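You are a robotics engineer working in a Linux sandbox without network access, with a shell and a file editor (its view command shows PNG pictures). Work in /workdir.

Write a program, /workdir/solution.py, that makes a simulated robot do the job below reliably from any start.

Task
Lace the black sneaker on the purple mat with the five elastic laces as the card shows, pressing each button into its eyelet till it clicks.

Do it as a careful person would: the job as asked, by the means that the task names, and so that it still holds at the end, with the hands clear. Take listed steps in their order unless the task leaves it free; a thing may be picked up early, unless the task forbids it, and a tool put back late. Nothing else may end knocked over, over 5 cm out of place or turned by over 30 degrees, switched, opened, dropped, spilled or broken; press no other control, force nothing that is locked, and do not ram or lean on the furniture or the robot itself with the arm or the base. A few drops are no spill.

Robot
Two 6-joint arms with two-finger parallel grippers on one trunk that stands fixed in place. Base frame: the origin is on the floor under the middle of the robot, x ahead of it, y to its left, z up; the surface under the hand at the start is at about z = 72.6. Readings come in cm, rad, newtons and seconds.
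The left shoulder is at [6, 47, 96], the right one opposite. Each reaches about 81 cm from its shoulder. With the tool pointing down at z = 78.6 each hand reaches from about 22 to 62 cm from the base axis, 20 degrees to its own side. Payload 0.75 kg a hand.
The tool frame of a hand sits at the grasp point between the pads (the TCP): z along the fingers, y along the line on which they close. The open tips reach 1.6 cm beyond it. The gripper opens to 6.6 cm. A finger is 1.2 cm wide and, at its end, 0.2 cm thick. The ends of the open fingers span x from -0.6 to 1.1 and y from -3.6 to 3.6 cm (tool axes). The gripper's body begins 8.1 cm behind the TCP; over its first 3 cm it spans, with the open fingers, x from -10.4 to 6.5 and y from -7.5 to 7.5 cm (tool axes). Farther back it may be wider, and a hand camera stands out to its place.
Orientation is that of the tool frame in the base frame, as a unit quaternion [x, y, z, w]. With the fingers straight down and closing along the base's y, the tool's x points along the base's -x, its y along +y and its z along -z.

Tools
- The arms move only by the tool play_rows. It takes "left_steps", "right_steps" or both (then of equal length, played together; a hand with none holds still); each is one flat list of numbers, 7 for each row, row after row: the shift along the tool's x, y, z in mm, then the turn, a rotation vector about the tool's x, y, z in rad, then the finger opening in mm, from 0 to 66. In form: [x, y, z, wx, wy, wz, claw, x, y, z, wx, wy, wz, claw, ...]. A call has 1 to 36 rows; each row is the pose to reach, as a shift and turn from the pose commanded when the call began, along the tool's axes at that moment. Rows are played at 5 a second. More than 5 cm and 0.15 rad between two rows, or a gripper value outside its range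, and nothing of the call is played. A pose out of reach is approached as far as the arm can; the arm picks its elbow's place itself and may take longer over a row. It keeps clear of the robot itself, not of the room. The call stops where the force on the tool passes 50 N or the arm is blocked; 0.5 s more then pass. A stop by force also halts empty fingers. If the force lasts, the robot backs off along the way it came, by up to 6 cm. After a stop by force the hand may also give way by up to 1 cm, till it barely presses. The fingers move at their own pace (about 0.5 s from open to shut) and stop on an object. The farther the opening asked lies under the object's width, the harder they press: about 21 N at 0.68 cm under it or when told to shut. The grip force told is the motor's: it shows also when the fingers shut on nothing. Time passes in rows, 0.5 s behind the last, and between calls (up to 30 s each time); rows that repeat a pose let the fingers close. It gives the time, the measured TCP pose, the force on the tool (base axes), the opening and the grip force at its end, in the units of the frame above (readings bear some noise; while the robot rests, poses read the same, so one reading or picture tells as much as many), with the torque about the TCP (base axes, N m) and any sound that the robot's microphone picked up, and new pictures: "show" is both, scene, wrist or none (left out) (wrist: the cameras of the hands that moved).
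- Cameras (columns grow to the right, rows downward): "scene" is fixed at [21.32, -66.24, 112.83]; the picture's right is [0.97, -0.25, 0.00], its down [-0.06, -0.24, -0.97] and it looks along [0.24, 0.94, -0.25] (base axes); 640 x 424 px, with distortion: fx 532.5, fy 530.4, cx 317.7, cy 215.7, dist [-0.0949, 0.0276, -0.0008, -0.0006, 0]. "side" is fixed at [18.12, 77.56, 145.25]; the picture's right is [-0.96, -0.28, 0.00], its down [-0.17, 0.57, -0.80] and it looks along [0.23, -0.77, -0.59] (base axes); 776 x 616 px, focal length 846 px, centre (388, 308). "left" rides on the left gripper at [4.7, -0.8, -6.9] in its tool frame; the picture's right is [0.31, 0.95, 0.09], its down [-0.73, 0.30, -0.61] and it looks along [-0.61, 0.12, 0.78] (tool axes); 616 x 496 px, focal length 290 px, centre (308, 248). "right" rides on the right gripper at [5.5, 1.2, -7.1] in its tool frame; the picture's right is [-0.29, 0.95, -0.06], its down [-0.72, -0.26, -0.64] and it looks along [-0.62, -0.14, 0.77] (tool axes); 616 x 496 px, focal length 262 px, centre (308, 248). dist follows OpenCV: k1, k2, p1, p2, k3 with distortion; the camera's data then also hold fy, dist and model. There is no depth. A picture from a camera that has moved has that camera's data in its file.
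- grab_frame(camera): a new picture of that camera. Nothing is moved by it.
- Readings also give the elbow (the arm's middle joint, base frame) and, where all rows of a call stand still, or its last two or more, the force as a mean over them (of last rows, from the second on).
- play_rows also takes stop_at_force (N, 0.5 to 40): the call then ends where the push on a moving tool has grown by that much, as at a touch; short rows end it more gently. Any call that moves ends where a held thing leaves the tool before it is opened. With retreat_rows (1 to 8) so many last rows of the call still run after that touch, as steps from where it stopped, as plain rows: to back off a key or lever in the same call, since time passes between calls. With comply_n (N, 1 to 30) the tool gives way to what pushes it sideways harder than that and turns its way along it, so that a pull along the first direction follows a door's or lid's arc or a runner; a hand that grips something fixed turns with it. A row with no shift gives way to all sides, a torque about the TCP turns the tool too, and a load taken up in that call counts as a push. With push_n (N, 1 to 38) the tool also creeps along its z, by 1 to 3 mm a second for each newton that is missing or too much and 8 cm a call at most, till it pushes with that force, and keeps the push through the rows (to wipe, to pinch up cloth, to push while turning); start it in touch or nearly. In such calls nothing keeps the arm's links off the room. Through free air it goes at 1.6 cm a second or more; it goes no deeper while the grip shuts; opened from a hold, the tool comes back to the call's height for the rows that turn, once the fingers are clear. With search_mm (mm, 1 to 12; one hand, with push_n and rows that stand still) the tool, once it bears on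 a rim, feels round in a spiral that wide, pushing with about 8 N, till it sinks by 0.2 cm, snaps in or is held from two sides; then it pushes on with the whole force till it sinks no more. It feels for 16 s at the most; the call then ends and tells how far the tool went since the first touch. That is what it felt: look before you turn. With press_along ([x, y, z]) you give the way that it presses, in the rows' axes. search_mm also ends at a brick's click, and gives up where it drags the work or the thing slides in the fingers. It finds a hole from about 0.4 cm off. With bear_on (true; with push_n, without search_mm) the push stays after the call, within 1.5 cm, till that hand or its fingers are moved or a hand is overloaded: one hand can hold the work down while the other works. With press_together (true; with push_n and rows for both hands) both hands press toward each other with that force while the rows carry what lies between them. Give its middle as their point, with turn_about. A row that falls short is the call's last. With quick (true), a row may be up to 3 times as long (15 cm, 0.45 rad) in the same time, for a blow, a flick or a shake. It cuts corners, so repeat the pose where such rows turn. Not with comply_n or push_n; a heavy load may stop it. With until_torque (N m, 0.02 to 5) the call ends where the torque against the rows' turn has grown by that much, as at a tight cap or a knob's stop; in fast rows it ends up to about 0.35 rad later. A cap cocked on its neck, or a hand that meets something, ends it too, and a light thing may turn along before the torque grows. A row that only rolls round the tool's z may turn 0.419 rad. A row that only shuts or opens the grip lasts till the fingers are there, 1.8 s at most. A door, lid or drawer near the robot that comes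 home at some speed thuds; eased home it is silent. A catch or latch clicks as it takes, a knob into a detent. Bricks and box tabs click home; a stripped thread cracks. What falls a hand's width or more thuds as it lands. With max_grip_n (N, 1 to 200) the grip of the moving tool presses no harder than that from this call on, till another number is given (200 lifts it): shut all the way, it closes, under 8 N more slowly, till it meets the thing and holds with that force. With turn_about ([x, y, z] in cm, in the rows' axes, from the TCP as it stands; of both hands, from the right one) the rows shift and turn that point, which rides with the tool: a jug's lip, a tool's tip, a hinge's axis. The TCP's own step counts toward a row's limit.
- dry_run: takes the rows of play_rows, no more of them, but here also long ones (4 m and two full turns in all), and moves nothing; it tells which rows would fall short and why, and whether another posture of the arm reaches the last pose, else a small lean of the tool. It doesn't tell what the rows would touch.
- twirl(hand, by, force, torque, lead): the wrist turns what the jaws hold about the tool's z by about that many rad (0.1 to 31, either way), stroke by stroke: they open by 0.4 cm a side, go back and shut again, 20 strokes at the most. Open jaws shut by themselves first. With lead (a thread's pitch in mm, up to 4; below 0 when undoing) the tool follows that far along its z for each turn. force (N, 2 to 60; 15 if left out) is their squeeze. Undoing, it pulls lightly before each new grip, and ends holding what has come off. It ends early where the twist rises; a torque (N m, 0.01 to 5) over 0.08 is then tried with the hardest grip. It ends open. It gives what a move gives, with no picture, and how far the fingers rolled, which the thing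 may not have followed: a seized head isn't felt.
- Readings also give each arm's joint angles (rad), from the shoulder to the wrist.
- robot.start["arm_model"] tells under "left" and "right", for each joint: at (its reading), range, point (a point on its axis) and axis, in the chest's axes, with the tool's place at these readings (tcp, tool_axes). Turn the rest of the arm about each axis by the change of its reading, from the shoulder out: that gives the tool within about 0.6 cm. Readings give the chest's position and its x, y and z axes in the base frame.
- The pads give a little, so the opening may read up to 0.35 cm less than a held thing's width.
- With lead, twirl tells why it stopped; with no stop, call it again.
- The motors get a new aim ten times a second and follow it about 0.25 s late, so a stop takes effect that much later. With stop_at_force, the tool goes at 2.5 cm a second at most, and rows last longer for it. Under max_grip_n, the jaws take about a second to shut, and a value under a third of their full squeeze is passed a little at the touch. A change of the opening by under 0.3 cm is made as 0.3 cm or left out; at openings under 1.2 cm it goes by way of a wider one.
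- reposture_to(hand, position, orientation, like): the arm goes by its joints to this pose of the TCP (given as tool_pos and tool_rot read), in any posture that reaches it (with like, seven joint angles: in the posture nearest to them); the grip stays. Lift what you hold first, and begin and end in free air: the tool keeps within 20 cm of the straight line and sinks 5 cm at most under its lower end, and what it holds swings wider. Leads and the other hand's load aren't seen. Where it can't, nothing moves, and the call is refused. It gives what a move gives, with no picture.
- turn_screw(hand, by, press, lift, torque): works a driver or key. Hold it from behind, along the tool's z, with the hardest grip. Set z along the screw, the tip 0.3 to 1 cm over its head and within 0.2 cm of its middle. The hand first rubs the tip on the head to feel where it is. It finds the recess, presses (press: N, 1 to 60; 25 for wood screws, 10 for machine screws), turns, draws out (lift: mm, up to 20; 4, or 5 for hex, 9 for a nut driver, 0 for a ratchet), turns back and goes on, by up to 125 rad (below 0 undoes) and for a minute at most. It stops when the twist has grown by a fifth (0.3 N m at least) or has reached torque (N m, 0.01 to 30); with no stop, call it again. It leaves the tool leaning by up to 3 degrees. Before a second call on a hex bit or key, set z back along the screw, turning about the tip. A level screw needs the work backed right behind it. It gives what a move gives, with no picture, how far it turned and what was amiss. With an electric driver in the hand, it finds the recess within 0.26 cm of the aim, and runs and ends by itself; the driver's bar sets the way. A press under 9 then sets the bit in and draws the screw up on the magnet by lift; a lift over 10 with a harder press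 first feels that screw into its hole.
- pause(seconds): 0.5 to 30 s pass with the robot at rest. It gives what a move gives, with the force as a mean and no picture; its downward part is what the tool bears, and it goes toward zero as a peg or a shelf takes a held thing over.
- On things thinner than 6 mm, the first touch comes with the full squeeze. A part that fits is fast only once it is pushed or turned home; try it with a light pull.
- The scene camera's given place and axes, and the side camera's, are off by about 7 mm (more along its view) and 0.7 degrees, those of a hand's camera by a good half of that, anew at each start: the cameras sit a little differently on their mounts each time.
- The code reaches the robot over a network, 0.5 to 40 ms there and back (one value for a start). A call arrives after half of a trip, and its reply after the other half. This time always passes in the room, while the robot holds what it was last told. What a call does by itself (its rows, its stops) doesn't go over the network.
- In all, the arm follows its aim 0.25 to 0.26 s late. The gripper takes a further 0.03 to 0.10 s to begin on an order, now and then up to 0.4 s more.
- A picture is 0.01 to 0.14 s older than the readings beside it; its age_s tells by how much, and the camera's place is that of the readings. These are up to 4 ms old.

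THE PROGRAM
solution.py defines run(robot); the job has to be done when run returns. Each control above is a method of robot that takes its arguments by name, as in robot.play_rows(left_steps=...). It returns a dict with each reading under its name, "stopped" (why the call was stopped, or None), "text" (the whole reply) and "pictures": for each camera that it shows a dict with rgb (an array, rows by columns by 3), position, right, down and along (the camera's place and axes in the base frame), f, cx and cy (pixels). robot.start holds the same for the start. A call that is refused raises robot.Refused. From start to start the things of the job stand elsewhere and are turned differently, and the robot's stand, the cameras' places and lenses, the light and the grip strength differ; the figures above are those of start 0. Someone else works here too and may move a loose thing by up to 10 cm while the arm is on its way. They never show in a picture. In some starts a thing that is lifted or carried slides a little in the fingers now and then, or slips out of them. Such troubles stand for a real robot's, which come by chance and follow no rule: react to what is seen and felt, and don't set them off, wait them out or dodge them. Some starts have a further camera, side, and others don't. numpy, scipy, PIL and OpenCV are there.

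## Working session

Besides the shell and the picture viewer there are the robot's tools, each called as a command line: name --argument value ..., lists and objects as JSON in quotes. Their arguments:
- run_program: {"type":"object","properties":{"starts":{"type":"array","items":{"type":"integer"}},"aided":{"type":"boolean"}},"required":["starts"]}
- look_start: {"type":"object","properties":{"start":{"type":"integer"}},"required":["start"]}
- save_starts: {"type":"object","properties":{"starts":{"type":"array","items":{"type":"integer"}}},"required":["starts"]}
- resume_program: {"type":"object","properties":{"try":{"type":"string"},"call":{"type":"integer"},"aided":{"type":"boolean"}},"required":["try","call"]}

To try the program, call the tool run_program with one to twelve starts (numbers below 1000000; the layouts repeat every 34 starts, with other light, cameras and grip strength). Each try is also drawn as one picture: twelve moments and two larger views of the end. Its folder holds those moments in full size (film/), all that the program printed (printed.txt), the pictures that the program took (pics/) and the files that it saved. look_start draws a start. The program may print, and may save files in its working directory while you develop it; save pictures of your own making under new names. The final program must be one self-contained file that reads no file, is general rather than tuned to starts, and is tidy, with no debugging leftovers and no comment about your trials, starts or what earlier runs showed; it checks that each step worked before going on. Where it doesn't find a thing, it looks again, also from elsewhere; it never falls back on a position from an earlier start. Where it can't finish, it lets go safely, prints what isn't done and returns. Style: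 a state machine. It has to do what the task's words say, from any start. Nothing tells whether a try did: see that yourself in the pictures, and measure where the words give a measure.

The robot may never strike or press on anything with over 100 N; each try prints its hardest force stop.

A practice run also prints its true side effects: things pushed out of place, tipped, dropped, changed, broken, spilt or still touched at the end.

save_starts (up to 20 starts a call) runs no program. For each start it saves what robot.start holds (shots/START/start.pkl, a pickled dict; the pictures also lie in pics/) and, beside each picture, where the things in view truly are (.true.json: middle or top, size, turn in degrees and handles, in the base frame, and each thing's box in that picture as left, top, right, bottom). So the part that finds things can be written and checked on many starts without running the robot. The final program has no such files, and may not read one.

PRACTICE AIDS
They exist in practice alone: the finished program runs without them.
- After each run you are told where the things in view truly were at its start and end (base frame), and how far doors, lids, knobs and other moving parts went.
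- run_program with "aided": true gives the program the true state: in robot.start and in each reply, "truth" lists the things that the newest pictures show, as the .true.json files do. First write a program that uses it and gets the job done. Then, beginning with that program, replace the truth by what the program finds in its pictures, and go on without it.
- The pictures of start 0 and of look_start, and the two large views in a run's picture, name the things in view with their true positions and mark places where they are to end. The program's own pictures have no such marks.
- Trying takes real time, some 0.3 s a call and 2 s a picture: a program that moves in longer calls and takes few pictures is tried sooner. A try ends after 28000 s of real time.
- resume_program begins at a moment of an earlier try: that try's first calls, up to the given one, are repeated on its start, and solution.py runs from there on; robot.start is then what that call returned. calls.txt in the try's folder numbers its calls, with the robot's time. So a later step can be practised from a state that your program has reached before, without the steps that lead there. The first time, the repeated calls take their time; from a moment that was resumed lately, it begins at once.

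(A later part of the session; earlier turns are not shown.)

```bash
cd /workdir && cat src/10_geometry* src/20_arm*
```

```text
import copy
import itertools

import cv2
import numpy as np
from scipy.ndimage import map_coordinates
from scipy.spatial.transform import Rotation

UP = np.array([0.0, 0.0, 1.0])


# ---------------------------------------------------------------- geometry (cm, rad)

def unit(v):
    v = np.asarray(v, float)
    return v / np.linalg.norm(v, axis=-1, keepdims=True)


def spin(vector):
    return Rotation.from_rotvec(vector).as_matrix()


def spin_of(matrix):
    return Rotation.from_matrix(matrix).as_rotvec()


def about_z(angle):
    c, s = np.cos(angle), np.sin(angle)
    return np.array([[c, -s, 0], [s, c, 0], [0, 0, 1.0]])


def about_y(angle):
    c, s = np.cos(angle), np.sin(angle)
    return np.array([[c, 0, s], [0, 1.0, 0], [-s, 0, c]])


def frame(axes=None, origin=(0, 0, 0)):
    pose = np.eye(4)
    if axes is not None:
        pose[:3, :3] = axes
    pose[:3, 3] = origin
    return pose


def axes_along(z, x_near=None):
    """Axes whose z is given and whose x lies as near as it can to x_near."""
    z = unit(z)
    x = np.eye(3)[np.argmin(abs(z))] if x_near is None else np.asarray(x_near, float)
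    x = unit(x - z * (x @ z))
    return np.column_stack([x, np.cross(z, x), z])


def inverse(pose):
    return frame(pose[:3, :3].T, -pose[:3, :3].T @ pose[:3, 3])


def carry(pose, points):
    return np.asarray(points, float) @ pose[:3, :3].T + pose[:3, 3]


def carry_all(poses, points):
    return points @ poses[:, :3, :3].transpose(0, 2, 1) + poses[:, None, :3, 3]


def shifted(pose, shift):
    return frame(pose[:3, :3], pose[:3, 3] + shift)


def between(a, b, part):
    turn = spin(part * spin_of(a[:3, :3].T @ b[:3, :3]))
    return frame(a[:3, :3] @ turn, a[:3, 3] + part * (b[:3, 3] - a[:3, 3]))


def offset(a, b):
    """Shift and turn that lead from pose a to pose b, in the outer axes."""
    return np.r_[b[:3, 3] - a[:3, 3], spin_of(b[:3, :3] @ a[:3, :3].T)]


def angle_between(a, b):
    return np.arccos(np.clip(unit(a) @ unit(b), -1, 1))


def turn_onto(a, b):
    """The smallest turn that takes direction a to direction b."""
    axis = np.cross(unit(a), unit(b))
    return spin(axis / max(np.linalg.norm(axis), 1e-9) * angle_between(a, b))


def heading(azimuth, tilt):
    """A direction that leans by tilt from straight down, toward azimuth."""
    return np.array([np.sin(tilt) * np.cos(azimuth), np.sin(tilt) * np.sin(azimuth), -np.cos(tilt)])


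# ---------------------------------------------------------------- the arms

UPPER_ARM, ELBOW_BEND, FOREARM, HAND = 30.585, 0.1960, 30.0, 19.97
DECK_EDGE = np.array([19.0, 0.0, 82.0])
JOINT_LOW = np.array([-3.0, -1.78, 0.10, -2.98, -1.78, -2.98])
JOINT_HIGH = np.array([3.0, 1.20, 3.05, 2.98, 2.14, 2.98])
STIFFNESS = np.array([260, 245, 300, 100, 110, 60]) * 100.0
LAG_DOUBT = np.array([1, 8, 4, 2.5, 2, 2, 1.5, 5, 3, 2.5, 3.5, 1]) / 1000

# In the tool frame: where the fingertips hold a thing, their leading corner, and balls (x, y, z, radius) that cover the shut hand.
NIP, CORNER = np.array([0.33, 0.0, 1.24]), np.array([0.8, 0.0, 1.48])
BALLS = np.array([[0.4, 0, 0.7, 1.2], [0.2, 0, -1.5, 2.0], [0, 0, -10, 3.5], [0, 0, -14, 3.5], [0, 0, -19, 4.0],
                  [-8.6, 0, -11.7, 3.1], [-5, 0, -12, 2.5], [5.6, 0, -8.2, 2.0],
                  *[[x, side * y, z, radius] for side in (-1, 1) for x, y, z, radius in (
                      (0, 1.3, -4, 2.0), (0, 2.6, -6.8, 2.4), (1.2, 3.5, -9.3, 2.6), (-1.2, 3.5, -9.3, 2.6),
                      (1.4, 5.8, -9.5, 1.9), (-1.4, 5.8, -9.5, 1.9))]])


class Chain:
    """Kinematics of one arm. Its six joints are counted so that both arms turn the same way."""

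    def __init__(self, shoulder, mirrored):
        self.shoulder = np.array(shoulder, float)
        self.signs = np.array([-1, 1, 1, -1, 1, -1]) if mirrored else np.ones(6)

    def from_reading(self, angles):
        return np.delete(np.array(angles, float), 2) * self.signs

    def to_reading(self, q):
        return [float(a) for a in np.insert(q * self.signs, 2, 0.0)]

    def forward(self, q):
        waist = about_z(q[0])
        fore = waist @ about_y(q[1] + q[2])
        wrist = self.shoulder + UPPER_ARM * (waist @ about_y(q[1] + ELBOW_BEND))[:, 2] + FOREARM * fore[:, 2]
        axes = fore @ about_z(q[3]) @ about_y(q[4]) @ about_z(q[5])
        return frame(axes, wrist + HAND * axes[:, 2])

    def jacobian(self, q):
        here = self.forward(q)
        return np.column_stack([offset(here, self.forward(q + 1e-5 * e)) / 1e-5 for e in np.eye(6)])

    def place_wrist(self, wrist):
        """The first three joints for a place of the wrist; None beyond reach."""
        w = wrist - self.shoulder
        cosine = (w @ w - UPPER_ARM ** 2 - FOREARM ** 2) / (2 * UPPER_ARM * FOREARM)
        if abs(cosine) > 1:
            return None
        fold = np.arccos(cosine)
        lean = np.arctan2(np.hypot(w[0], w[1]), w[2]) - np.arctan2(FOREARM * np.sin(fold), UPPER_ARM + FOREARM * cosine)
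        return np.array([np.arctan2(w[1], w[0]), lean - ELBOW_BEND, fold + ELBOW_BEND])

    def postures(self, pose):
        """The joint angles within their ranges that give this pose."""
        arm = self.place_wrist(pose[:3, 3] - HAND * pose[:3, 2])
        if arm is None:
            return []
        m = (about_z(arm[0]) @ about_y(arm[1] + arm[2])).T @ pose[:3, :3]
        found = []
        for s in (1, -1):
            q = np.r_[arm, np.arctan2(s * m[1, 2], s * m[0, 2]), s * np.arccos(np.clip(m[2, 2], -1, 1)),
                      np.arctan2(s * m[2, 1], -s * m[2, 0])]
            if np.all(q > JOINT_LOW) and np.all(q < JOINT_HIGH):
                found.append(q)
        return found

    def follow(self, q, pose, point=(0, 0, 0), stiff=0.3):
        """Joints near q that put a point of the tool where it is in pose, and its axes about so."""
        grip = frame(None, point)
        weight = np.array([1, 1, 1, 6, 6, 6.0])
        start = q
        for _ in range(8):
            here = self.forward(q)
            jac = self.jacobian(q)
            jac[:3] += np.cross(jac[3:].T, here[:3, :3] @ np.asarray(point, float)).T
            a = np.vstack([weight[:, None] * jac, stiff * np.eye(6)])
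            b = np.r_[weight * offset(here @ grip, pose @ grip), stiff * (start - q)]
            step = np.linalg.lstsq(a, b, rcond=None)[0]
            q = np.clip(q + step * min(1.0, 0.3 / max(abs(step).max(), 1e-9)), JOINT_LOW, JOINT_HIGH)
            if abs(step).max() < 2e-4:
                break
        return q


class Hand:
    """What is known of one arm: its readings, its last command, its camera and its load."""

    def __init__(self, name, start):
        self.name, self.side = name, 1 if name == 'left' else -1
        shoulder = np.array(start['chest position']) + start['arm_model'][name]['point'][1]
        self.chain = Chain(shoulder, name == 'left')
        self.read(start)
        self.command, self.way = self.pose, np.zeros(6)
        self.opening = min(6.6, self.gap)
        self.lag_fix, self.lag_doubt = np.zeros(12), np.diag(LAG_DOUBT ** 2)
        self.camera_fix = np.eye(4)
        self.view = None
        self.held, self.sightings = None, []
        self.shoe = None

    def read(self, reply):
        name = self.name
        if name + '_tool_pos' in reply:
            self.pose = frame(Rotation.from_quat(reply[name + '_tool_rot']).as_matrix(), reply[name + '_tool_pos'])
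            self.q = self.chain.from_reading(reply[name + '_joint angles'])
            self.gap = reply[name + '_finger_gap']
            self.force = np.array(reply[name + '_contact_force'])

    def holds(self):
        return self.opening == 0 and 0.5 < self.gap < 1.5

    def lag(self, q, way):
        """How far each joint rests behind its command; way is from -1 (it falls) to 1 (it rises)."""
        load = np.sin(q[1] + ELBOW_BEND) + 0.6 * np.sin(q[1] + q[2])
        middle = np.array([0, -0.005 - 0.03 * max(load - 1, -0.15), 0.001, 0, 0, 0])
        half = np.array([0.0025, 0.004 + 0.012 * load, 0.008, 0.0035, 0.0045, 0.002])
        return middle + self.lag_fix[:6] + way * (half + self.lag_fix[6:])

    def commands(self, path):
        """The joint commands that make the arm go along path in spite of its friction."""
        steps = np.diff([self.q, *path], axis=0)
        ways = np.clip(steps / 0.002, -1, 1)
        return [q + self.lag(q, way) for q, way in zip(path, ways)], ways[-1]

    def jacobian_at(self, point):
        jac = self.chain.jacobian(self.q)
        jac[:3] += np.cross(jac[3:].T, self.pose[:3, :3] @ np.asarray(point, float)).T
        return jac

    def step(self, shift, point, turn=(0, 0, 0)):
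        """The joint step for a small shift of a point of the tool, mostly by the joints that stick least."""
        weight = np.array([1, 1, 1, 3, 3, 3.0])
        a = np.vstack([weight[:, None] * self.jacobian_at(point), np.diag([2, 3, 3, 1, 1, 1.0])])
        return np.linalg.lstsq(a, np.r_[weight * np.r_[shift, turn], np.zeros(6)], rcond=None)[0]

    def wrist_step(self, shift, point, free):
        """The step of the wrist alone that gives a point of the tool this shift, and any shift along free."""
        roll, pitch, _ = np.linalg.lstsq(np.column_stack([self.jacobian_at(point)[:3, 3:5], 10 * unit(free)]), shift, rcond=0.1)[0]
        return np.array([0, 0, 0, roll, pitch, -roll * np.cos(self.q[4])])

    def flex(self, force, point):
        """How far the commands must lie beyond the joints for a point of the tool to press with this force."""
        return self.jacobian_at(point)[:3].T @ force / STIFFNESS

    def learn_lag(self, before, goal, way):
        """After a free move, fit the lag to what the joints did (a Kalman filter)."""
        change = min(1.0, 0.02 + 1.2 * np.linalg.norm((goal - before)[1:3]) + 0.3 * np.linalg.norm((goal - before)[3:]))
        self.lag_doubt += change * (0.5 * np.diag(LAG_DOUBT ** 2) - 0.5 * self.lag_doubt)
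        jac = self.chain.jacobian(self.q)
        moved = abs(self.q - before) > 0.0025
        driven = moved | (abs(way) == 1)
        effect = jac @ np.hstack([np.diag(driven * 1.0), np.diag(way * driven)])
        noise = np.diag([0.035 ** 2] * 3 + [0.004 ** 2] * 3) + (jac * np.where(driven, 0, 0.0015 ** 2)) @ jac.T
        gain = self.lag_doubt @ effect.T @ np.linalg.inv(effect @ self.lag_doubt @ effect.T + noise)
        self.lag_fix += gain @ jac @ np.clip(goal - self.q, -0.02, 0.02)
        self.lag_doubt -= gain @ effect @ self.lag_doubt


class Setback(Exception):
    """A step did not end as planned."""


class Rig:
    """Both arms, moved along paths of joint angles."""

    def __init__(self, robot):
        self.robot = robot
        self.left, self.right = Hand('left', robot.start), Hand('right', robot.start)
        self.hands = (self.left, self.right)
        self.clicked = False
        self.take(robot.start)

    def other(self, hand):
        return self.right if hand is self.left else self.left

    def take(self, reply):
        self.clicked |= any(word in str(reply.get('heard')) for word in ('snap', 'click'))
        for hand in self.hands:
            hand.read(reply)
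            picture = (reply.get('pictures') or {}).get(hand.name)
            if picture is not None:
                hand.view = View(picture, hand)
        return reply

    def look(self, hand):
        self.take(self.robot.grab_frame(camera=hand.name))
        return hand.view

    def play(self, poses, look):
        """One call: commanded poses, row by row, for each hand in poses."""
        steps, before = {}, {hand: hand.q for hand in poses}
        for hand, rows in poses.items():
            rows = [inverse(hand.command) @ pose for pose in rows]
            steps[hand.name + '_steps'] = [float(x) for p in rows for x in (*10 * p[:3, 3], *spin_of(p[:3, :3]), 10 * hand.opening)]
        reply = self.take(self.robot.play_rows(**steps, show='wrist' if look else 'none'))
        if reply['stopped']:
            for hand in self.hands:
                hand.command = hand.pose
            raise Setback(reply['stopped'])
        for hand, rows in poses.items():
            short = f'{hand.name} hand out of reach' in reply['text']
            hand.command = hand.chain.forward(hand.q + hand.lag(hand.q, np.sign(hand.q - before[hand]))) if short else rows[-1]
        for hand, rows in poses.items():
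            if np.linalg.norm(offset(hand.command, rows[-1]) * [1, 1, 1, 10, 10, 10]) > 3:
                raise Setback(f'the {hand.name} hand does not get to its place')

    def reposture(self, hand, q):
        """Go to a posture from any other, also with the wrist bent the wrong way."""
        pose = hand.chain.forward(q)
        self.take(self.robot.reposture_to(hand=hand.name, position=pose[:3, 3].tolist(), like=hand.chain.to_reading(q),
                                          orientation=Rotation.from_matrix(pose[:3, :3]).as_quat().tolist()))
        hand.command = pose

    def send(self, commands, rest=1, look=False):
        """Play equally long lists of joint commands, cut into rows and calls that are short enough."""
        rows = {hand: [hand.command, *map(hand.chain.forward, commands[hand])] for hand in commands}
        fine = {hand: [] for hand in rows}
        for k in range(len(next(iter(commands.values())))):
            gaps = np.array([offset(r[k], r[k + 1]) for r in rows.values()])
            parts = 1 + int(max(np.linalg.norm(gaps[:, :3], axis=1).max() / 4.5, np.linalg.norm(gaps[:, 3:], axis=1).max() / 0.14))
            for hand, r in rows.items():
                fine[hand] += [between(r[k], r[k + 1], (i + 1) / parts) for i in range(parts)]
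        for r in fine.values():
            r += [r[-1]] * rest
        count = len(next(iter(fine.values())))
        for first in range(0, count, 36):
            self.play({hand: r[first:first + 36] for hand, r in fine.items()}, look and first + 36 >= count)

    def move(self, paths, free=True, **options):
        """Take the hands along their paths, which are equally long. free: they touch nothing."""
        before, commands = {hand: hand.q for hand in paths}, {}
        for hand, path in paths.items():
            commands[hand], hand.way = hand.commands(path)
        self.send(commands, **options)
        for hand, path in paths.items():
            if free:
                hand.learn_lag(before[hand], path[-1], hand.way)

    def go(self, hand, *poses, pace=2.0, **options):
        """Go along straight lines through poses, pace cm a row."""
        q, here, path = hand.q, hand.pose, []
        for pose in poses:
            gap = offset(here, pose)
            count = 1 + int(max(np.linalg.norm(gap[:3]) / pace, np.linalg.norm(gap[3:]) / 0.1))
            for k in range(count):
                q = hand.chain.follow(q, between(here, pose, (k + 1) / count), NIP)
                path.append(q)
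            here = pose
        self.move({hand: path}, **options)

    def swing(self, hand, goal, **options):
        """Go to a posture by the joints, with the fingertips on a straight line."""
        self.move({hand: swing_path(hand.chain, hand.q, goal)}, **options)

    def swing_both(self, goals, **options):
        """Both hands go to their postures; the distance between their fingertips changes evenly."""
        count = max(rows_for(hand.chain, hand.q, goals[hand]) for hand in self.hands)
        part = np.linspace(0, 1, count + 1)[1:, None]
        (a0, a1), (b0, b1) = [(nip_of(hand.chain, hand.q), nip_of(hand.chain, goals[hand])) for hand in self.hands]
        middle = ((1 - part) * (a0 + b0) + part * (a1 + b1)) / 2
        span = (1 - part) * np.linalg.norm(a0 - b0) + part * np.linalg.norm(a1 - b1)
        half = span / 2 * unit((1 - part) * unit(a0 - b0) + part * unit(a1 - b1))
        self.move({hand: swing_path(hand.chain, hand.q, goals[hand], track)
                   for hand, track in zip(self.hands, (middle + half, middle - half))}, **options)

    def nudge(self, hand, goal, point=NIP, **options):
        """A short exact move that puts a point of the tool where it is at the tool pose goal."""
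        shift = carry(goal, point) - carry(hand.pose, point)
        step = hand.step(shift, point, offset(hand.pose, goal)[3:])
        count = 1 + int(np.linalg.norm(shift) / 0.6)
        self.move({hand: [hand.q + step * (k + 1) / count for k in range(count)]}, **options)

    def bear(self, hand, point, shift, force, aside=(0, 0, 0), sway=0.0):
        """Urge a point of the tool on, so that it presses with this force once it has made that shift, and look.

        Meanwhile the wrist takes the point aside, and sways it across the fingers.
        """
        turn = hand.wrist_step(aside, point, shift)
        hand.way = np.clip((hand.step(0.25 * unit(shift), point) + 2 * turn) / 0.002, -1, 1)
        command = hand.q + hand.step(shift, point) + turn + hand.lag(hand.q, hand.way) + hand.flex(force, point)
        across = hand.wrist_step(sway * hand.pose[:3, 1], point, shift)
        self.send({hand: [command + part * across for part in ((0, 0, 1, 1, -1, -1, 0.5, 0) if sway else (0,))]}, look=True)

    def grip(self, hand, opening, look=False, lean=0.0, rest=4):
        """Set the fingers, with the joints so little strained that they stay; lean keeps a part of their last strain."""
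        hand.opening = opening
        self.move({hand: [hand.q + 0.002 * lean * np.sign(hand.way)]}, rest=rest, look=look, free=False)


def nip_of(chain, q):
    return carry(chain.forward(q), NIP)


def rows_for(chain, start, goal):
    return 1 + int(max(np.linalg.norm(nip_of(chain, goal) - nip_of(chain, start)) / 2.5, abs(goal - start)[3:].sum() / 0.16))


def swing_path(chain, start, goal, track=None):
    """Joints that turn the wrist evenly from start to goal while the fingertips go straight, or along track."""
    if track is None:
        track = np.linspace(nip_of(chain, start), nip_of(chain, goal), rows_for(chain, start, goal) + 1)[1:]
    ease = np.array([1, 1, 1, 0.3, 0.3, 0])
    path = []
    for k, place in enumerate(track):
        q = start + (k + 1) / len(track) * (goal - start)
        for _ in range(4):
            jac = chain.jacobian(q)[:3] * ease
            q = q + ease * (jac.T @ np.linalg.solve(jac @ jac.T + 2 * np.eye(3), place - nip_of(chain, q)))
            q = np.clip(q, JOINT_LOW, JOINT_HIGH)
        path.append(q)
    return path


def room_between(a, b):
    """The free space between two hands at these tool poses."""
    apart = np.linalg.norm(carry(a, BALLS[:, :3])[:, None] - carry(b, BALLS[:, :3]), axis=-1)
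    return (apart - BALLS[:, 3] - BALLS[:, 3, None]).min()
```

```bash
cd /workdir && cat src/30_vision* 
```

```text
# ---------------------------------------------------------------- shapes

def turned(profile, count=24):
    """Points of a body that is round about z, from (radius, height) pairs."""
    a = np.linspace(0, 2 * np.pi, count, endpoint=False)
    return np.array([[r * np.cos(t), r * np.sin(t), z] for r, z in profile for t in a])


def finger_corners(gap, side, length):
    """The wedge at a finger's end, in the tool frame."""
    return np.array([[x, side * (gap / 2 + y), TIP_Z - back] for back in (0, length)
                     for x in (-0.08 - 0.36 * back, 0.91 + 0.20 * back) for y in (0.097 * back, 0.16 + 0.44 * back)])


TIP_X, TIP_Z = 0.415, 1.48

# A button's frame sits in the middle of its head; z points along the stud.
HEAD_RADIUS, HEAD_HALF, STUD_LENGTH = 0.55, 0.6, 0.62
STUD_END = np.array([0, 0, HEAD_HALF + STUD_LENGTH])
STUD = turned([(0.21, 0.6), (0.21, 1.17), (0.11, 1.3)], 16)
HEAD = turned([(0.36, -0.60), (0.49, -0.545), (0.55, -0.41), (0.55, 0.6)], 32)

# Middles and outward axes of the eyelets' faces: the left row from the toe up, then the right row.
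# The shoe's frame has x toward the heel and z up.
EYELETS = np.array([[-5.447, 2.115, 1.998], [-3.605, 2.312, 2.538], [-1.673, 2.427, 3.146], [0.160, 2.479, 3.701],
                    [2.157, 2.587, 4.135], [-5.411, -1.896, 1.979], [-3.475, -2.086, 2.544], [-1.692, -2.200, 3.077],
                    [0.133, -2.250, 3.585], [2.127, -2.314, 4.024]])
EYELET_AXES = unit([[-0.180, 0.136, 0.974], [-0.176, 0.192, 0.965], [-0.153, 0.296, 0.943], [-0.128, 0.445, 0.886],
                    [-0.110, 0.553, 0.826], [-0.157, -0.175, 0.972], [-0.147, -0.258, 0.955], [-0.118, -0.376, 0.919],
                    [-0.086, -0.553, 0.828], [-0.104, -0.645, 0.757]])
HOLE = turned([(0.265, HEAD_HALF)])

# The block's frame lies in the middle of its buttons' heads, with x along its row of slots and z up.
SLOTS = 3.5 * np.arange(-2, 3)
SPAN = {'white': 4.2, 'orange': 5.1, 'blue': 5.43}

# Mixes of red, green and blue in which a button is brighter than whatever lies around it.
TINTS = {'blue': [-1.0, 0.7, 0.3], 'orange': [1.0, -0.2, -0.8], 'redder than wood': [1.0, -1.2, -0.2]}
ON_WOOD = {'blue': 'blue', 'orange': 'redder than wood', 'white': 'white'}
IN_AIR = {'blue': ['blue', 'any'], 'orange': ['orange', 'any'], 'white': ['any']}


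# ---------------------------------------------------------------- pictures

def behind(eye, points, middle, radius):
    """Which points a ball hides from the eye."""
    along = unit(points - eye) @ (middle - eye)
    return (along > 0) & (along < np.linalg.norm(points - eye, axis=-1)) & (np.sum((middle - eye) ** 2) - along ** 2 < radius ** 2)


class View:
    """A hand camera's picture, placed by the arm's readings."""

    def __init__(self, picture, hand):
        self.rgb = picture['rgb']
        self.f, self.centre = picture['f'], np.array([picture['cx'], picture['cy']])
        self.gap = hand.gap
        axes = Rotation.from_matrix(np.column_stack([picture['right'], picture['down'], picture['along']])).as_matrix()
        self.mount = inverse(hand.pose) @ frame(axes, picture['position'])
        self.layers, self.screens = {}, []
        self.place(hand.pose, hand.camera_fix)

    def place(self, tool, camera_fix):
        self.tool, self.camera_fix = tool, camera_fix
        self.pose = tool @ camera_fix @ self.mount
        self.eye = self.pose[:3, 3]
        return self

    def in_hand(self, camera_fix=None):
        """The same picture, placed in the tool's frame."""
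        return copy.copy(self).place(np.eye(4), self.camera_fix if camera_fix is None else camera_fix)

    def bare(self):
        """The same picture without its screens."""
        view = copy.copy(self)
        view.screens = []
        return view

    def layer(self, name):
        if name not in self.layers:
            rgb = self.rgb.astype(np.float32)
            if name in TINTS:
                image = rgb @ np.float32(TINTS[name])
            elif name in (0, 1, 2):
                image = rgb[..., name]
            else:
                image = rgb.min(axis=2) if name == 'white' else -rgb.max(axis=2) if name == 'dark' else -rgb.mean(axis=2)
            self.layers[name] = cv2.GaussianBlur(image, (0, 0), 0.7)
        return self.layers[name]

    def depth(self, points):
        return (np.asarray(points) - self.eye) @ self.pose[:3, 2]

    def project(self, points):
        p = (np.asarray(points) - self.eye) @ self.pose[:3, :3]
        return p[..., :2] / np.maximum(p[..., 2:], 0.5) * self.f + self.centre

    def ray(self, uv):
        uv = (np.asarray(uv, float) - self.centre) / self.f
        return unit(np.concatenate([uv, np.ones_like(uv[..., :1])], axis=-1) @ self.pose[:3, :3].T)

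    def at_height(self, uv, z):
        ray = self.ray(uv)
        return self.eye + ray * ((z - self.eye[2]) / np.minimum(ray[..., 2], -0.05))[..., None]

    def sample(self, name, uv, outside=None):
        mode = {'mode': 'nearest'} if outside is None else {'cval': outside}
        return map_coordinates(self.layer(name), [uv[..., 1], uv[..., 0]], order=1, **mode)

    def fall(self, name, inner, outer):
        """By how much a layer falls from inner to outer; 'any' counts every change of colour."""
        if name == 'any':
            return np.sqrt(sum(self.fall(channel, inner, outer) ** 2 for channel in range(3)) / 2)
        return self.sample(name, inner) - self.sample(name, outer)

    def inside(self, points, margin=3):
        uv = self.project(points)
        size = np.array(self.rgb.shape[1::-1])
        return (self.depth(points) > 2) & np.all((uv > margin) & (uv < size - 1 - margin), axis=-1)

    def clear(self, points, margin=0.06):
        """Which points are in the picture and not behind the hand's own fingers or the screens (balls in the tool frame)."""
        back = inverse(self.tool)
        eye, ends = carry(back, self.eye), carry(back, points)
        seen = self.inside(points)
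        for side in (-1, 1):
            walls = np.array([[0, 0, 1], [1, 0, 0.20], [-1, 0, 0.36], [0, -side, -0.097], [0, side, 0.44]])
            limits = walls @ [0, side * self.gap / 2, TIP_Z] + np.array([0, 0.91, 0.08, 0, 0.16]) + margin
            rate = (ends - eye) @ walls.T
            part = (limits - walls @ eye) / np.where(abs(rate) < 1e-9, 1e-9, rate)
            enter = np.where(rate < 0, part, 0).max(axis=-1)
            leave = np.where(rate >= 0, part, 1).min(axis=-1)
            seen &= enter >= np.minimum(leave, 1)
        for middle, radius in self.screens:
            seen &= ~behind(eye, ends, middle, radius)
        return seen

    def outline(self, points, spacing=2.5):
        """Points along the outline of a convex body, and the outward directions there in the picture."""
        uv = self.project(points)
        hull = cv2.convexHull(uv.astype(np.float32), returnPoints=False).ravel()
        hull = np.r_[hull, hull[0]]
        edges = np.diff(uv[hull], axis=0)
        run = np.r_[0, np.cumsum(np.linalg.norm(edges, axis=1) + 1e-9)]
        count = int(np.clip(run[-1] / spacing, 12, 160))
        at = (np.arange(count) + 0.5) / count * run[-1]
        k = np.searchsorted(run, at) - 1
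        part = ((at - run[k]) / np.diff(run)[k])[:, None]
        depth = self.depth(points)[:, None]
        part = part * depth[hull[k]] / (part * depth[hull[k]] + (1 - part) * depth[hull[k + 1]])
        rim = points[hull[k]] + part * (points[hull[k + 1]] - points[hull[k]])
        normals = unit(edges[k][:, ::-1] * [1, -1] + 1e-9)
        return rim, normals * np.sign(((self.project(rim) - uv.mean(axis=0)) * normals).sum(axis=1))[:, None]

    def edges(self, name, uv, normals, reach):
        """Along each normal, where the layer falls most steeply, and by how much."""
        along = np.arange(-reach - 1, reach + 1.01, 0.25)
        line = uv[:, None] + along[:, None] * normals[:, None]
        fall = self.fall(name, line[:, :-8], line[:, 8:])
        best = fall.argmax(axis=1)
        k = np.clip(best, 1, fall.shape[1] - 2)
        a, b, c = (fall[np.arange(len(uv)), k + i] for i in (-1, 0, 1))
        place = along[k + 4] + 0.125 * np.clip((a - c) / np.minimum(a - 2 * b + c, -1e-6), -1, 1)
        return place, np.where(best == k, b, 0.0)


class Fit:
    """A pose fitted to outlines, with its information matrix and how well each part was seen."""

    def __init__(self, pose, information, support, counts):
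        self.pose, self.information, self.support, self.counts = pose, information, support, counts


def fit_outlines(parts, guess, sigma, reaches, expected=None, mask=None):
    """Move a rigid body till its outlines lie on the edges in the pictures.

    parts: (view, layer, points of a convex part in the body's frame); sigma: how far the body may
    lie from expected, along and about its own axes; mask(view, points): which points can be seen.
    """
    pose, expected = guess, guess if expected is None else expected
    prior = np.diag(1 / np.asarray(sigma, float) ** 2)
    for reach in reaches:
        information, support, counts = prior.copy(), [], []
        error = inverse(pose) @ expected
        pull = prior @ np.r_[error[:3, 3], spin_of(error[:3, :3])]
        for view, layer, points in parts:
            rim, normals = view.outline(carry(pose, points))
            seen = view.clear(rim) if mask is None else mask(view, rim)
            rim, normals = rim[seen], normals[seen]
            counts.append(len(rim))
            if len(rim) < 4:
                support.append(0.0)
                continue
            uv = view.project(rim)
            place, fall = view.edges(layer, uv, normals, reach)
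            good = fall > np.clip(0.25 * np.percentile(fall, 75), 4, 14)
            weight = good / (1 + (place / (0.3 * reach)) ** 2) / 0.6 ** 2
            support.append(float(np.mean(good & (abs(place) < 1.0))))
            slope = np.column_stack([((view.project(rim + 0.01 * axis) - uv) * normals).sum(axis=1) / 0.01
                                     for axis in pose[:3, :3].T])
            jac = np.hstack([slope, np.cross(carry(inverse(pose), rim), slope)])
            information += (jac.T * weight) @ jac
            pull += (jac.T * weight) @ place
        step = np.linalg.solve(information, pull)
        pose = pose @ frame(spin(step[3:]), step[:3])
    return Fit(pose, information, np.array(support), np.array(counts))


def find_camera_fix(views):
    """From pictures of the open fingers: how the camera truly sits on the hand, and how well that fits."""
    views = [view.in_hand(np.eye(4)) for view in views]
    eye = views[0].eye
    start = frame(None, eye)
    parts = [(view, 'dark', finger_corners(view.gap, side, 3.2) - eye) for view in views for side in (-1, 1)]
    axes = axes_along([TIP_X, 0, TIP_Z] - eye)
    ticks = np.arange(-1.3, 1.31, 0.1)
    across = np.array(list(itertools.product(ticks, ticks))) @ axes[:, :2].T
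    found = []
    for depth in np.arange(-2.0, 2.01, 0.2):
        total = np.zeros(len(across))
        for view, layer, points in parts:
            rim, normals = view.outline(points + eye + depth * axes[:, 2], 5.0)
            keep = rim[:, 2] - depth * axes[2, 2] > TIP_Z - 2.4
            uv = view.project(rim[keep] + across[:, None])
            fall = view.fall(layer, uv - 2.5 * normals[keep], uv + 2.5 * normals[keep])
            total += np.tanh(fall / 50).mean(axis=1)
        found.append((total.max(), shifted(start, depth * axes[:, 2] + across[total.argmax()])))
    fits = []
    for _, pose in sorted(found, key=lambda f: -f[0])[:6]:
        def near_tip(view, points, lift=pose[2, 3] - eye[2]):
            return view.inside(points) & (points[..., 2] - lift > TIP_Z - 2.4)
        fits.append(fit_outlines(parts, pose, [0.6] * 3 + [0.007] * 3, (4, 3, 2, 2, 2), start, near_tip))
    fit = max(fits, key=lambda f: f.support.mean())
    return inverse(fit.pose @ inverse(start)), min(fit.support[0::2].max(), fit.support[1::2].max())
```

```bash
cd /workdir && cat src/40_find* src/50_post*
```

```text
# ---------------------------------------------------------------- finding things

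# How a band on the block differs from the wood beside it, in log red, green and blue.
BAND_ON_WOOD = {'white': [0.07, 0.27, 0.55], 'orange': [0.02, -0.33, -0.9], 'blue': [-1.05, -0.3, 0.45]}


def search_block(view, middle, radius, slots, azimuths, cell=0.175):
    """Where the block lies around middle: its frame, the match from 0 to 1 and the colour in each slot.

    slots: for each slot the colours that it may hold, with None for an empty one.
    """
    ticks = np.arange(-radius - 10, radius + 10, cell)
    ground = middle + np.stack(np.meshgrid(ticks, ticks, [0.0]), axis=-1)[:, :, 0]
    uv = view.project(ground).astype(np.float32)
    plan = cv2.remap(np.log(view.rgb.astype(np.float32) + 12), uv[..., 0], uv[..., 1], cv2.INTER_LINEAR)
    plan[~view.clear(ground)] = 0
    bright = np.log(np.percentile(view.rgb[..., 0], 90) + 12)
    length, flank, half = round(4.2 / cell), round(1.4 / cell), (len(ticks) - 1) / 2
    within = np.hypot(ticks, ticks[:, None]) < radius
    best = (-1.0, None, None)
    for azimuth in azimuths:
        turn = cv2.getRotationMatrix2D((half, half), np.degrees(azimuth), 1)
        strips = cv2.blur(cv2.warpAffine(plan, turn, plan.shape[:2]), (2, length))
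        red, green, blue = np.moveaxis(strips, -1, 0)
        not_wood = (4 * np.maximum(0.3 - (red - blue), 0) + 4 * np.maximum(0.1 - (green - blue), 0)
                    + 2 * np.maximum(bright - 0.6 - red, 0))
        match = {}
        for colour in set().union(*slots):
            sides = []
            for way in (flank, -flank):
                change = strips - np.roll(strips, way, axis=1)
                if colour is None:
                    value = 0.45 - np.linalg.norm(change, axis=-1)
                else:
                    sign = np.float32(BAND_ON_WOOD[colour])
                    part = change @ sign / (sign @ sign)
                    value = np.minimum(part, 1) - np.linalg.norm(change - part[..., None] * sign, axis=-1) / np.linalg.norm(sign)
                sides.append(value - np.roll(not_wood, way, axis=1))
            match[colour] = cv2.blur(cv2.dilate(np.maximum(np.minimum(*sides), 0), np.ones((1, 5))), (3, 1))
        values = [np.array([np.roll(match[c], -round(x / cell), axis=1) for c in colours]) for x, colours in zip(SLOTS, slots)]
        total = sum(v.max(axis=0) for v in values) * within / len(slots)
        row, column = np.unravel_index(total.argmax(), total.shape)
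        if total[row, column] > best[0]:
            spot = middle + np.r_[(cv2.invertAffineTransform(turn) @ [column, row, 1] - half) * cell, 0]
            best = (total[row, column], frame(about_z(azimuth), spot),
                    [colours[v[:, row, column].argmax()] for v, colours in zip(values, slots)])
    return best[1], best[0], best[2]


def stand(slot, colour, end):
    """The frame of a button in the block, in the block's frame; end is 1 on the left and -1 on the right."""
    return frame(axes_along(-UP, [0, 1, 0]), [SLOTS[slot], end * SPAN[colour] / 2, 0])


def fit_block(views, guess, colours, taken, sigma):
    """The pose of the block from the outlines of its buttons and holes; also which of them were seen well."""
    marks = [(view, slot, end) for view in views for slot in range(len(SLOTS)) for end in (1, -1)]
    parts = [(view, 'hole' if slot in taken else ON_WOOD[colours[slot]],
              carry(stand(slot, colours[slot], end), HOLE if slot in taken else HEAD)) for view, slot, end in marks]
    depth = np.median(np.maximum(views[-1].depth(carry(guess, SLOTS[:, None] * [1, 0, 0])), 8))
    reaches = np.maximum(np.array([0.25, 0.18, 0.12, 0.08, 0, 0]) * views[-1].f / depth, [3, 3, 3, 2, 2, 2])
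    starts = [guess, climb(outline_score(parts, guess, 0.25), guess, np.minimum(sigma, [0.6, 0.6, 0.9, 0.035, 0.035, 0.06]))]
    fit = max((fit_outlines(parts, pose, sigma, reaches, guess) for pose in starts), key=lambda f: f.support.sum())
    fit.seen = [(slot, end) for (view, slot, end), support in zip(marks, fit.support) if view is views[-1] and support > 0.5]
    return fit


def climb(score, pose, sigma, rounds=5, count=400):
    """Search near pose for the best score, by ever closer random tries along and about its axes."""
    random = np.random.default_rng(0)
    sigma = np.asarray(sigma, float)
    mean, spread = np.zeros(6), sigma
    for _ in range(rounds):
        tries = mean + spread * random.standard_normal((count, 6))
        poses = np.tile(np.eye(4), (count, 1, 1))
        poses[:, :3, :3], poses[:, :3, 3] = spin(tries[:, 3:]), tries[:, :3]
        values = score(pose @ poses) - 0.004 * ((tries / sigma) ** 2).sum(axis=1)
        best = tries[np.argsort(-values)[:count // 20]]
        mean, spread = best.mean(axis=0), 1.2 * best.std(axis=0) + 0.03 * sigma
    return pose @ frame(spin(mean[3:]), mean[:3])


def outline_score(parts, pose, width, mask=None):
    """A function that tells for poses near pose how well the parts' outlines lie on edges."""
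    rims = []
    for view, layer, points in parts:
        rim, normals = view.outline(carry(pose, points), 4.0)
        seen = view.clear(rim) if mask is None else mask(view, rim)
        pixels = max(1.2, width * view.f / view.depth(rim).mean())
        rims.append((view, layer, carry(inverse(pose), rim[seen]), pixels * normals[seen]))
    count = max(1, sum(len(r[2]) for r in rims))

    def score(poses):
        total = np.zeros(len(poses))
        for view, layer, rim, outward in rims:
            uv = view.project(carry_all(poses, rim))
            total += np.tanh(view.fall(layer, uv - outward, uv + outward) / (25 if layer == 'any' else 60)).sum(axis=1)
        return total / count
    return score


def find_rings(view):
    """Places in the picture of dark discs inside a bright rim."""
    grey = cv2.resize(view.rgb.min(axis=2), None, fx=2, fy=2, interpolation=cv2.INTER_CUBIC)
    grey = cv2.GaussianBlur(grey, (0, 0), 0.8)
    seen = []
    for level in np.geomspace(30, 230, 18):
        contours, tree = cv2.findContours((grey > level).astype(np.uint8), cv2.RETR_CCOMP, cv2.CHAIN_APPROX_NONE)
        for k, contour in enumerate(contours):
            if tree[0, k, 3] >= 0 and 8 <= len(contour) <= 200:
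                m = cv2.moments(contour)
                box = np.sqrt(max(m['mu20'] * m['mu02'] - m['mu11'] ** 2, 0))
                if m['m00'] > 6 and m['m00'] ** 2 > 0.96 * 4 * np.pi * box > 5 * (m['mu20'] + m['mu02']):
                    seen.append([m['m10'] / m['m00'] / 2 - 0.25, m['m01'] / m['m00'] / 2 - 0.25])
    seen = np.reshape(seen, (-1, 2))
    return seen[(np.linalg.norm(seen[:, None] - seen, axis=-1) < 1.2).sum(axis=1) >= 3]


def seat(k):
    """The frame of a button that sits in eyelet k, in the shoe's frame; its x points to the toe."""
    return frame(axes_along(-EYELET_AXES[k], [-1, 0, 0]), EYELETS[k] + HEAD_HALF * EYELET_AXES[k])


def shoe_marks(view, pose, laced):
    """The eyelets that face the camera and the buttons in the shoe, as (eyelet, layer, points)."""
    marks, eye = [], carry(inverse(pose), view.eye)
    for k in range(len(EYELETS)):
        facing = unit(eye - EYELETS[k]) @ EYELET_AXES[k]
        if k not in laced and any(behind(eye, EYELETS[k], seat(n)[:3, 3], 0.7) for n in laced):
            continue
        if k in laced and facing > 0:
            marks.append((k, laced[k], carry(seat(k), HEAD)))
        elif facing > 0.3:
            marks.append((k, 'hole', carry(seat(k), HOLE)))
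    return marks


def search_shoe(view, guess, laced, reach, turn):
    """Poses of the shoe near guess at which its eyelets and buttons meet rings and colours."""
    scale = view.f / max(view.depth(carry(guess, EYELETS)).mean(), 8.0)
    free = np.full(view.rgb.shape[:2], 255, np.uint8)
    rings = np.round(find_rings(view)).astype(int).clip(0, np.array(free.shape[::-1]) - 1)
    free[rings[:, 1], rings[:, 0]] = 0
    view.layers['ring'] = np.exp(-(cv2.distanceTransform(free, cv2.DIST_L2, 5) / (0.45 * scale)) ** 2)
    for colour in set(laced.values()):
        tinted = np.clip(view.layer(colour) / 25 - (4 if colour == 'white' else 0.6), 0, 1)
        view.layers['spot ' + colour] = (cv2.GaussianBlur(tinted, (0, 0), 0.3 * scale)
                                         - 0.7 * cv2.GaussianBlur(tinted, (0, 0), 1.0 * scale)) * 1.5
    spots = [('spot ' + laced[k], seat(k)[:3, 3]) if k in laced else ('ring', EYELETS[k]) for k in range(len(EYELETS))]

    def score(poses):
        return sum(view.sample(layer, view.project(carry_all(poses, point[None])), 0.0)[:, 0] for layer, point in spots) / len(spots)

    ticks = np.arange(-reach, reach + 0.01, 0.45)
    shifts = np.array(list(itertools.product(ticks, ticks, (-1.0, 0, 1.0) if reach > 3 else (0,))))
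    middle = frame(None, EYELETS.mean(axis=0))
    found = []
    for angle in np.arange(-turn, turn + 0.001, 0.1):
        poses = np.tile(guess @ middle @ frame(about_z(angle)) @ inverse(middle), (len(shifts), 1, 1))
        poses[:, :3, 3] += shifts
        values = score(poses)
        found += [(values[k], poses[k]) for k in np.argsort(-values)[:12]]
    picks = []
    for _, pose in sorted(found, key=lambda f: -f[0]):
        apart = [np.linalg.norm(view.project(carry(pose, EYELETS)) - view.project(carry(p, EYELETS)), axis=1).mean() for p in picks]
        if len(picks) < 4 and min(apart, default=np.inf) > scale:
            picks.append(pose)
    return [climb(lambda poses: score(poses @ inverse(middle)), pose @ middle, [0.4, 0.4, 0.8, 0.03, 0.03, 0.05]) @ inverse(middle)
            for pose in picks]


def fit_shoe(views, guess, laced, sigma, loose=0.15):
    """The pose of the shoe from the outlines of its eyelets and buttons; also which of them were seen well."""
    middle = frame(None, EYELETS.mean(axis=0))
    marks = [(view, *mark) for view in views for mark in shoe_marks(view, guess, laced)]
    parts = [(view, layer, points - middle[:3, 3]) for view, _, layer, points in marks]
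    pose = guess @ middle
    if loose:
        pose = climb(outline_score(parts, pose, 0.12), pose, np.minimum(sigma, loose * np.array([1, 1, 1.5, 0.1, 0.1, 0.1])))
    fit = fit_outlines(parts, pose, sigma, (2.5, 2, 1.5, 1.5), guess @ middle)
    fit.pose = fit.pose @ inverse(middle)
    fit.seen = sorted({k for (view, k, _, _), support in zip(marks, fit.support) if view is views[-1] and support > 0.6})
    fit.missed = sorted({k for (_, k, _, _), support, count in zip(marks, fit.support, fit.counts) if count >= 10 and support < 0.35})
    fit.score = np.sum((fit.support - 0.45) * np.minimum(fit.counts / 12, 1) * (fit.counts >= 4))
    return fit


def find_shoe(view, guess, laced, reach, turn):
    """The best fit of the shoe near guess; its lead tells how much better it is than any that takes one eyelet for another."""
    def fit_at(pose):
        fit = fit_shoe([view], pose, laced, min(1.0, reach / 3) * np.array([1, 1, 1, 0.08, 0.08, 0.1]))
        fit.score -= 0.5 * (shoe_gap(fit.pose, guess) / reach) ** 2
        return fit

    fits = [fit_at(pose) for pose in [guess, *search_shoe(view, guess, laced, reach, turn)]]
    best = max(fits, key=lambda fit: fit.score)
    row = (EYELETS[4] - EYELETS[0] + EYELETS[9] - EYELETS[5]) / 8
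    fits += [fit_at(best.pose @ frame(None, shift)) for shift in (row, -row)]
    best = max(fits, key=lambda fit: fit.score)
    spots = view.project(carry(best.pose, EYELETS))
    pitch = np.linalg.norm(spots[4] - spots[0]) / 4
    rivals = [fit.score for fit in fits if np.median(np.linalg.norm(view.project(carry(fit.pose, EYELETS)) - spots, axis=1)) > pitch / 2]
    best.lead = best.score - max(rivals, default=0)
    return best


def shoe_gap(a, b):
    """How far the eyelets lie apart at two poses of the shoe."""
    return np.linalg.norm(carry(a, EYELETS) - carry(b, EYELETS), axis=1).mean()


def scan(view, score, pose, reach, step, depths, count):
    """The best poses, each apart from the others, among shifts of pose across and along the line of sight."""
    axes = axes_along(pose[:3, 3] - view.eye)
    ticks = np.arange(-reach, reach + 0.001, step)
    shifts = np.array(list(itertools.product(ticks, ticks, depths)))
    poses = np.tile(pose, (len(shifts), 1, 1))
    poses[:, :3, 3] += shifts @ axes.T
    values, best = score(poses) - 0.05 * (shifts[:, :2] ** 2).sum(axis=1) / reach ** 2, []
    while len(best) < count and values.max() > -np.inf:
        best.append(values.argmax())
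        values[np.linalg.norm(shifts[:, :2] - shifts[best[-1], :2], axis=1) < 0.3] = -np.inf
    return poses[best]


def fit_hanging(view, colour, guess, reach):
    """The pose of a button that hangs on its band with the stud up."""
    parts = [(view, layer, HEAD) for layer in IN_AIR[colour]]
    poses = scan(view, outline_score(parts[:1], guess, 0.15), guess, reach, 0.1, reach * np.array([-0.5, 0, 0.5]), 6)
    fits = [fit_outlines(parts, pose, [1, 1, 1, 0.05, 0.05, 0.01], (4, 3, 2, 2, 1.5)) for pose in poses]
    return max(fits, key=lambda fit: fit.support.mean() - 0.1 * np.sum((fit.pose[:3, 3] - guess[:3, 3]) ** 2) / reach ** 2)


def fit_standing(view, colour, upright):
    """The pose of a button whose stud sticks in an eyelet, where it may lean; also how well it is seen."""
    foot = frame(None, [0, 0, HEAD_HALF + 0.45])
    parts = [(view, colour, HEAD - foot[:3, 3])]
    pose, sigma = upright @ foot, [0.05, 0.05, 0.05, 0.15, 0.15, 0.002]
    fit = fit_outlines(parts, climb(outline_score(parts, pose, 0.12), pose, sigma), sigma, (3, 2, 2, 1.5), pose)
    return fit.pose @ inverse(foot), fit.support[0]


def fit_held(views, colour, guess, swivel):
    """The pose in the tool frame of a button between the fingers, which may have slid, and swivelled so far, from guess.

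    Also gives how well its head is seen. The button keeps its place from picture to picture, the ground behind it does not.
    """
    views = [view.in_hand() for view in views]
    last = views[-1]
    last.gap, last.screens = 2 * HEAD_RADIUS, []
    way = unit(unit(np.cross([0, 1, 0], guess[:3, 3] - last.eye)) + guess[:3, 2])
    slips = np.array(list(itertools.product(np.arange(-0.5, 0.501, 0.025), np.arange(-0.175, 0.18, 0.035))))
    shifts = slips[:, :1] * way + (slips[:, 1:] - guess[1, 3]) * [0, 1, 0]

    def evidence(rim, normals, layer, scale):
        uv = last.project(rim + shifts[:, None])
        return np.mean([np.tanh(view.fall(layer, uv - 1.2 * normals, uv + 1.2 * normals) / scale) for view in views], axis=0)

    found = []
    for angle in np.arange(-swivel, swivel + 0.001, 0.05):
        pose = guess @ frame(about_y(angle))
        rim, normals = last.outline(carry(pose, HEAD))
        seen = last.clear(rim)
        head = np.mean([evidence(rim[seen], normals[seen], layer, 60) for layer in IN_AIR[colour]], axis=0).sum(axis=1) / max(seen.sum(), 1)
        cover = cv2.convexHull(last.project(carry(pose, 1.1 * HEAD)).astype(np.float32))
        rim, normals = last.outline(carry(pose, STUD), 1.5)
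        seen = last.clear(rim) & [cv2.pointPolygonTest(cover, (float(u), float(v)), False) < 0 for u, v in last.project(rim)]
        stud = (evidence(rim[seen], normals[seen], 'any', 30) - 0.35).sum(axis=1) * 0.02
        score = head + stud - 0.12 * abs(slips[:, 0]) - 2 * slips[:, 1] ** 2 - 0.3 * min(abs(angle), 0.3)
        best = score.argmax()
        found.append((score[best], shifted(pose, shifts[best]), head[best]))
    return max(found, key=lambda f: f[0])[1:]


# ---------------------------------------------------------------- choosing postures

def grip_frame(lean):
    """Where a button is to sit in the tool frame when its stud leans by this angle toward the camera."""
    axes = about_y(lean)
    return frame(axes, np.array([TIP_X + 0.11, 0, TIP_Z]) - (HEAD_HALF - 0.2 - 0.39 * np.sin(lean)) * axes[:, 2])


def jut(held):
    """How far a button's head stands out beyond the fingertips."""
    return HEAD_HALF - carry(inverse(held), CORNER)[2]


def lean_of(held):
    return np.arctan2(held[0, 2], held[2, 2])


def well_held(held):
    """Whether a button sits on the pads so that it can be pushed into an eyelet."""
    return 0.05 < jut(held) < 0.58 and 0.15 < lean_of(held) < 0.75 and -0.03 < carry(inverse(held), CORNER)[0] < 0.47


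def lifted(button, height):
    return button @ frame(None, [0, 0, -height])


def strain(q):
    """How near a posture is to a stretched arm, a straight wrist or the end of a joint."""
    near = [(1.15 - q[2]) / 0.15, (0.55 - q[4]) / 0.15, (abs(q[3]) - 2.6) / 0.3, *(0.12 - np.minimum(q - JOINT_LOW, JOINT_HIGH - q)) / 0.06]
    return np.sum(np.maximum(near, 0) ** 2)


def best_posture(hand, choices):
    """Among (cost, tool pose, label), the one with the least cost and strain, as (total, joints, label)."""
    found = [(cost + strain(q) + lack(body_room(pose), 2.2, 0.4), q, label)
             for cost, pose, label in choices for q in hand.chain.postures(pose) if q[4] > 0]
    if not found:
        raise Setback(f'the {hand.name} hand cannot reach the place')
    return min(found, key=lambda f: f[0])


def leaned(pose, most):
    """Choices of tool poses that lean by up to so much about the fingertips."""
    nip = frame(None, NIP)
    ticks = np.linspace(-most, most, 5)
    return [((a * a + b * b) / 0.1 ** 2, pose @ nip @ frame(spin([a, b, 0])) @ inverse(nip), None) for a in ticks for b in ticks]


def posture_near(hand, pose, most=0.3):
    """A posture for this tool pose that leans by up to so much, or by more where it must."""
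    return best_posture(hand, leaned(pose, most) + [(cost + 20, *rest) for cost, *rest in leaned(pose, 0.5)])[1]


def pointing(place, azimuth, tilt, camera_side):
    return frame(axes_along(heading(azimuth, tilt), camera_side), place) @ frame(None, -NIP)


def stance(hand, place, inward, tilt, camera_side=(-1, 0.3, -0.5)):
    """The posture with the fingertips at place, pointing inward by so much from ahead; y counts toward the hand's own side."""
    mirror = np.array([1, hand.side, 1])
    return posture_near(hand, pointing(mirror * place, -hand.side * inward, tilt, mirror * camera_side))


def finger_room(tool, points, gap):
    """The free space between these points and the fingers."""
    x, y, z = carry(inverse(tool), points).T
    back = TIP_Z - z
    return np.max([-back, x - 0.91 - 0.2 * back, (-0.08 - 0.36 * back - x) / 1.06, (abs(y) - gap / 2 - 0.16 - 0.44 * back) / 1.09], axis=0).min()


def shoe_room(tool, shoe):
    """The free space between a hand's body and the shoe, the table, or what stands behind the heel."""
    x, y, z = carry(inverse(shoe) @ tool, BALLS[2:, :3]).T
    off_shoe = np.hypot(np.maximum(abs(y) - 3.5, 0), np.maximum(z - np.minimum(5, 3.8 + 0.3 * x), 0))
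    return (np.min([off_shoe, z + 1.5, 16 - x], axis=0) - BALLS[2:, 3]).min()


def body_room(tool):
    """The free space between a hand and the edge of the robot's own deck."""
    x, _, z = (carry(tool, BALLS[:, :3]) - DECK_EDGE).T
    return (np.hypot(np.maximum(x, 0), np.maximum(z, 0)) + np.minimum(np.maximum(x, z), 0) - BALLS[:, 3]).min()


def lack(room, wanted, scale):
    return (max(wanted - room, 0) / scale) ** 2


def seat_for(hand, held, k, laced, partner=None):
    """How a hand best puts its button into eyelet k, clear of the partner's tool: the cost, and the button's pose in the shoe's frame."""
    heads = np.vstack([carry(seat(n), HEAD[::2]) for n in laced]) if laced else None
    choices = []
    for yaw, tilt in itertools.product(np.arange(-0.6, 1.21, 0.15), (0, 0.06, 0.12, 0.18, -0.08)):
        pose = seat(k) @ frame(about_z(hand.side * yaw) @ about_y(-tilt), STUD_END) @ frame(None, -STUD_END)
        tool = pose @ inverse(held)
        cost = (yaw / 0.7) ** 2 + (tilt / 0.07) ** 2 + (lack(finger_room(tool, heads, 1.5), 0.45, 0.12) if laced else 0)
        cost += 0 if partner is None else lack(room_between(tool, partner), 2.6, 0.5)
        choices.append((cost, hand.shoe @ lifted(pose, 1.0) @ inverse(held), pose))
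    cost, _, pose = best_posture(hand, choices)
    return cost, pose


def waiting_pose(hand, k, colour, partner, button):
    """Where a hand waits beside eyelet k, clear of the partner's tool that holds the other button; all in the shoe's frame."""
    choices = []
    for out, ahead, up in itertools.product((-0.4, 0.4, 1.2), (-1.2, 0, 1.2), (2.6, 3.4)):
        place = EYELETS[k] + [ahead, hand.side * out, up + 0.3 * ahead]
        stretch = lack(SPAN[colour] - np.linalg.norm(place - button[:3, 3]), 0, 0.9) + (3.4 - up) / 2
        for inward, tilt, roll in itertools.product(np.arange(1.2, 2.3, 0.25), (0.6, 0.8, 1.0, 1.2), (-0.5, 0, 0.5)):
            tool = pointing(place, -hand.side * inward, tilt, [-1, 0, roll])
            cost = (stretch + lack(room_between(tool, partner), 2.5, 0.5) + lack(shoe_room(tool, np.eye(4)), 1.5, 0.5)
                    + tilt ** 2 + roll ** 2)
            choices.append((cost, hand.shoe @ tool, tool))
    return best_posture(hand, sorted(choices, key=lambda c: c[0])[:300])[2]


def vantage(tools, points):
    """The shift of the hands from these tool poses that gives their cameras the best sight of the points."""
    around = 1.5 * np.array([[1, 0, 0], [-1, 0, 0], [0, 1, 0], [0, -1, 0]])

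    def cost(shift):
        views = [copy.copy(hand.view).place(shifted(tool, shift), hand.camera_fix) for hand, tool in tools.items()]
        for view, hand in zip(views, tools):
            view.gap, view.screens = max(hand.opening, 2 * HEAD_RADIUS), []
        return sum(1 - view.clear(points[:, None] + around).mean() for view in views) + 0.03 * np.linalg.norm(shift)

    return min(np.array(list(itertools.product((-8, -6, -4, -2, 0), (-2, 0, 2, 4), (4.0, 6.5, 9)))), key=cost)


def likeliest_hole(misses):
    """Where to aim next, beside the hole as it is seen, after the stud has met the rim at these places."""
    ticks = np.arange(-0.6, 0.61, 0.05)
    places = np.array(list(itertools.product(ticks, ticks)))

    def enters(spots):
        return 0.4 - 0.4 * np.tanh((np.linalg.norm(places - spots[:, None], axis=-1) - 0.15) / 0.08)

    belief = (1 + np.sum((places / [0.15, 0.13]) ** 2, axis=1)) ** -2.5
    belief *= np.prod(1 - enters(np.reshape(misses, (-1, 2))), axis=0)
    return places[np.argmax(enters(places) @ belief)]
```

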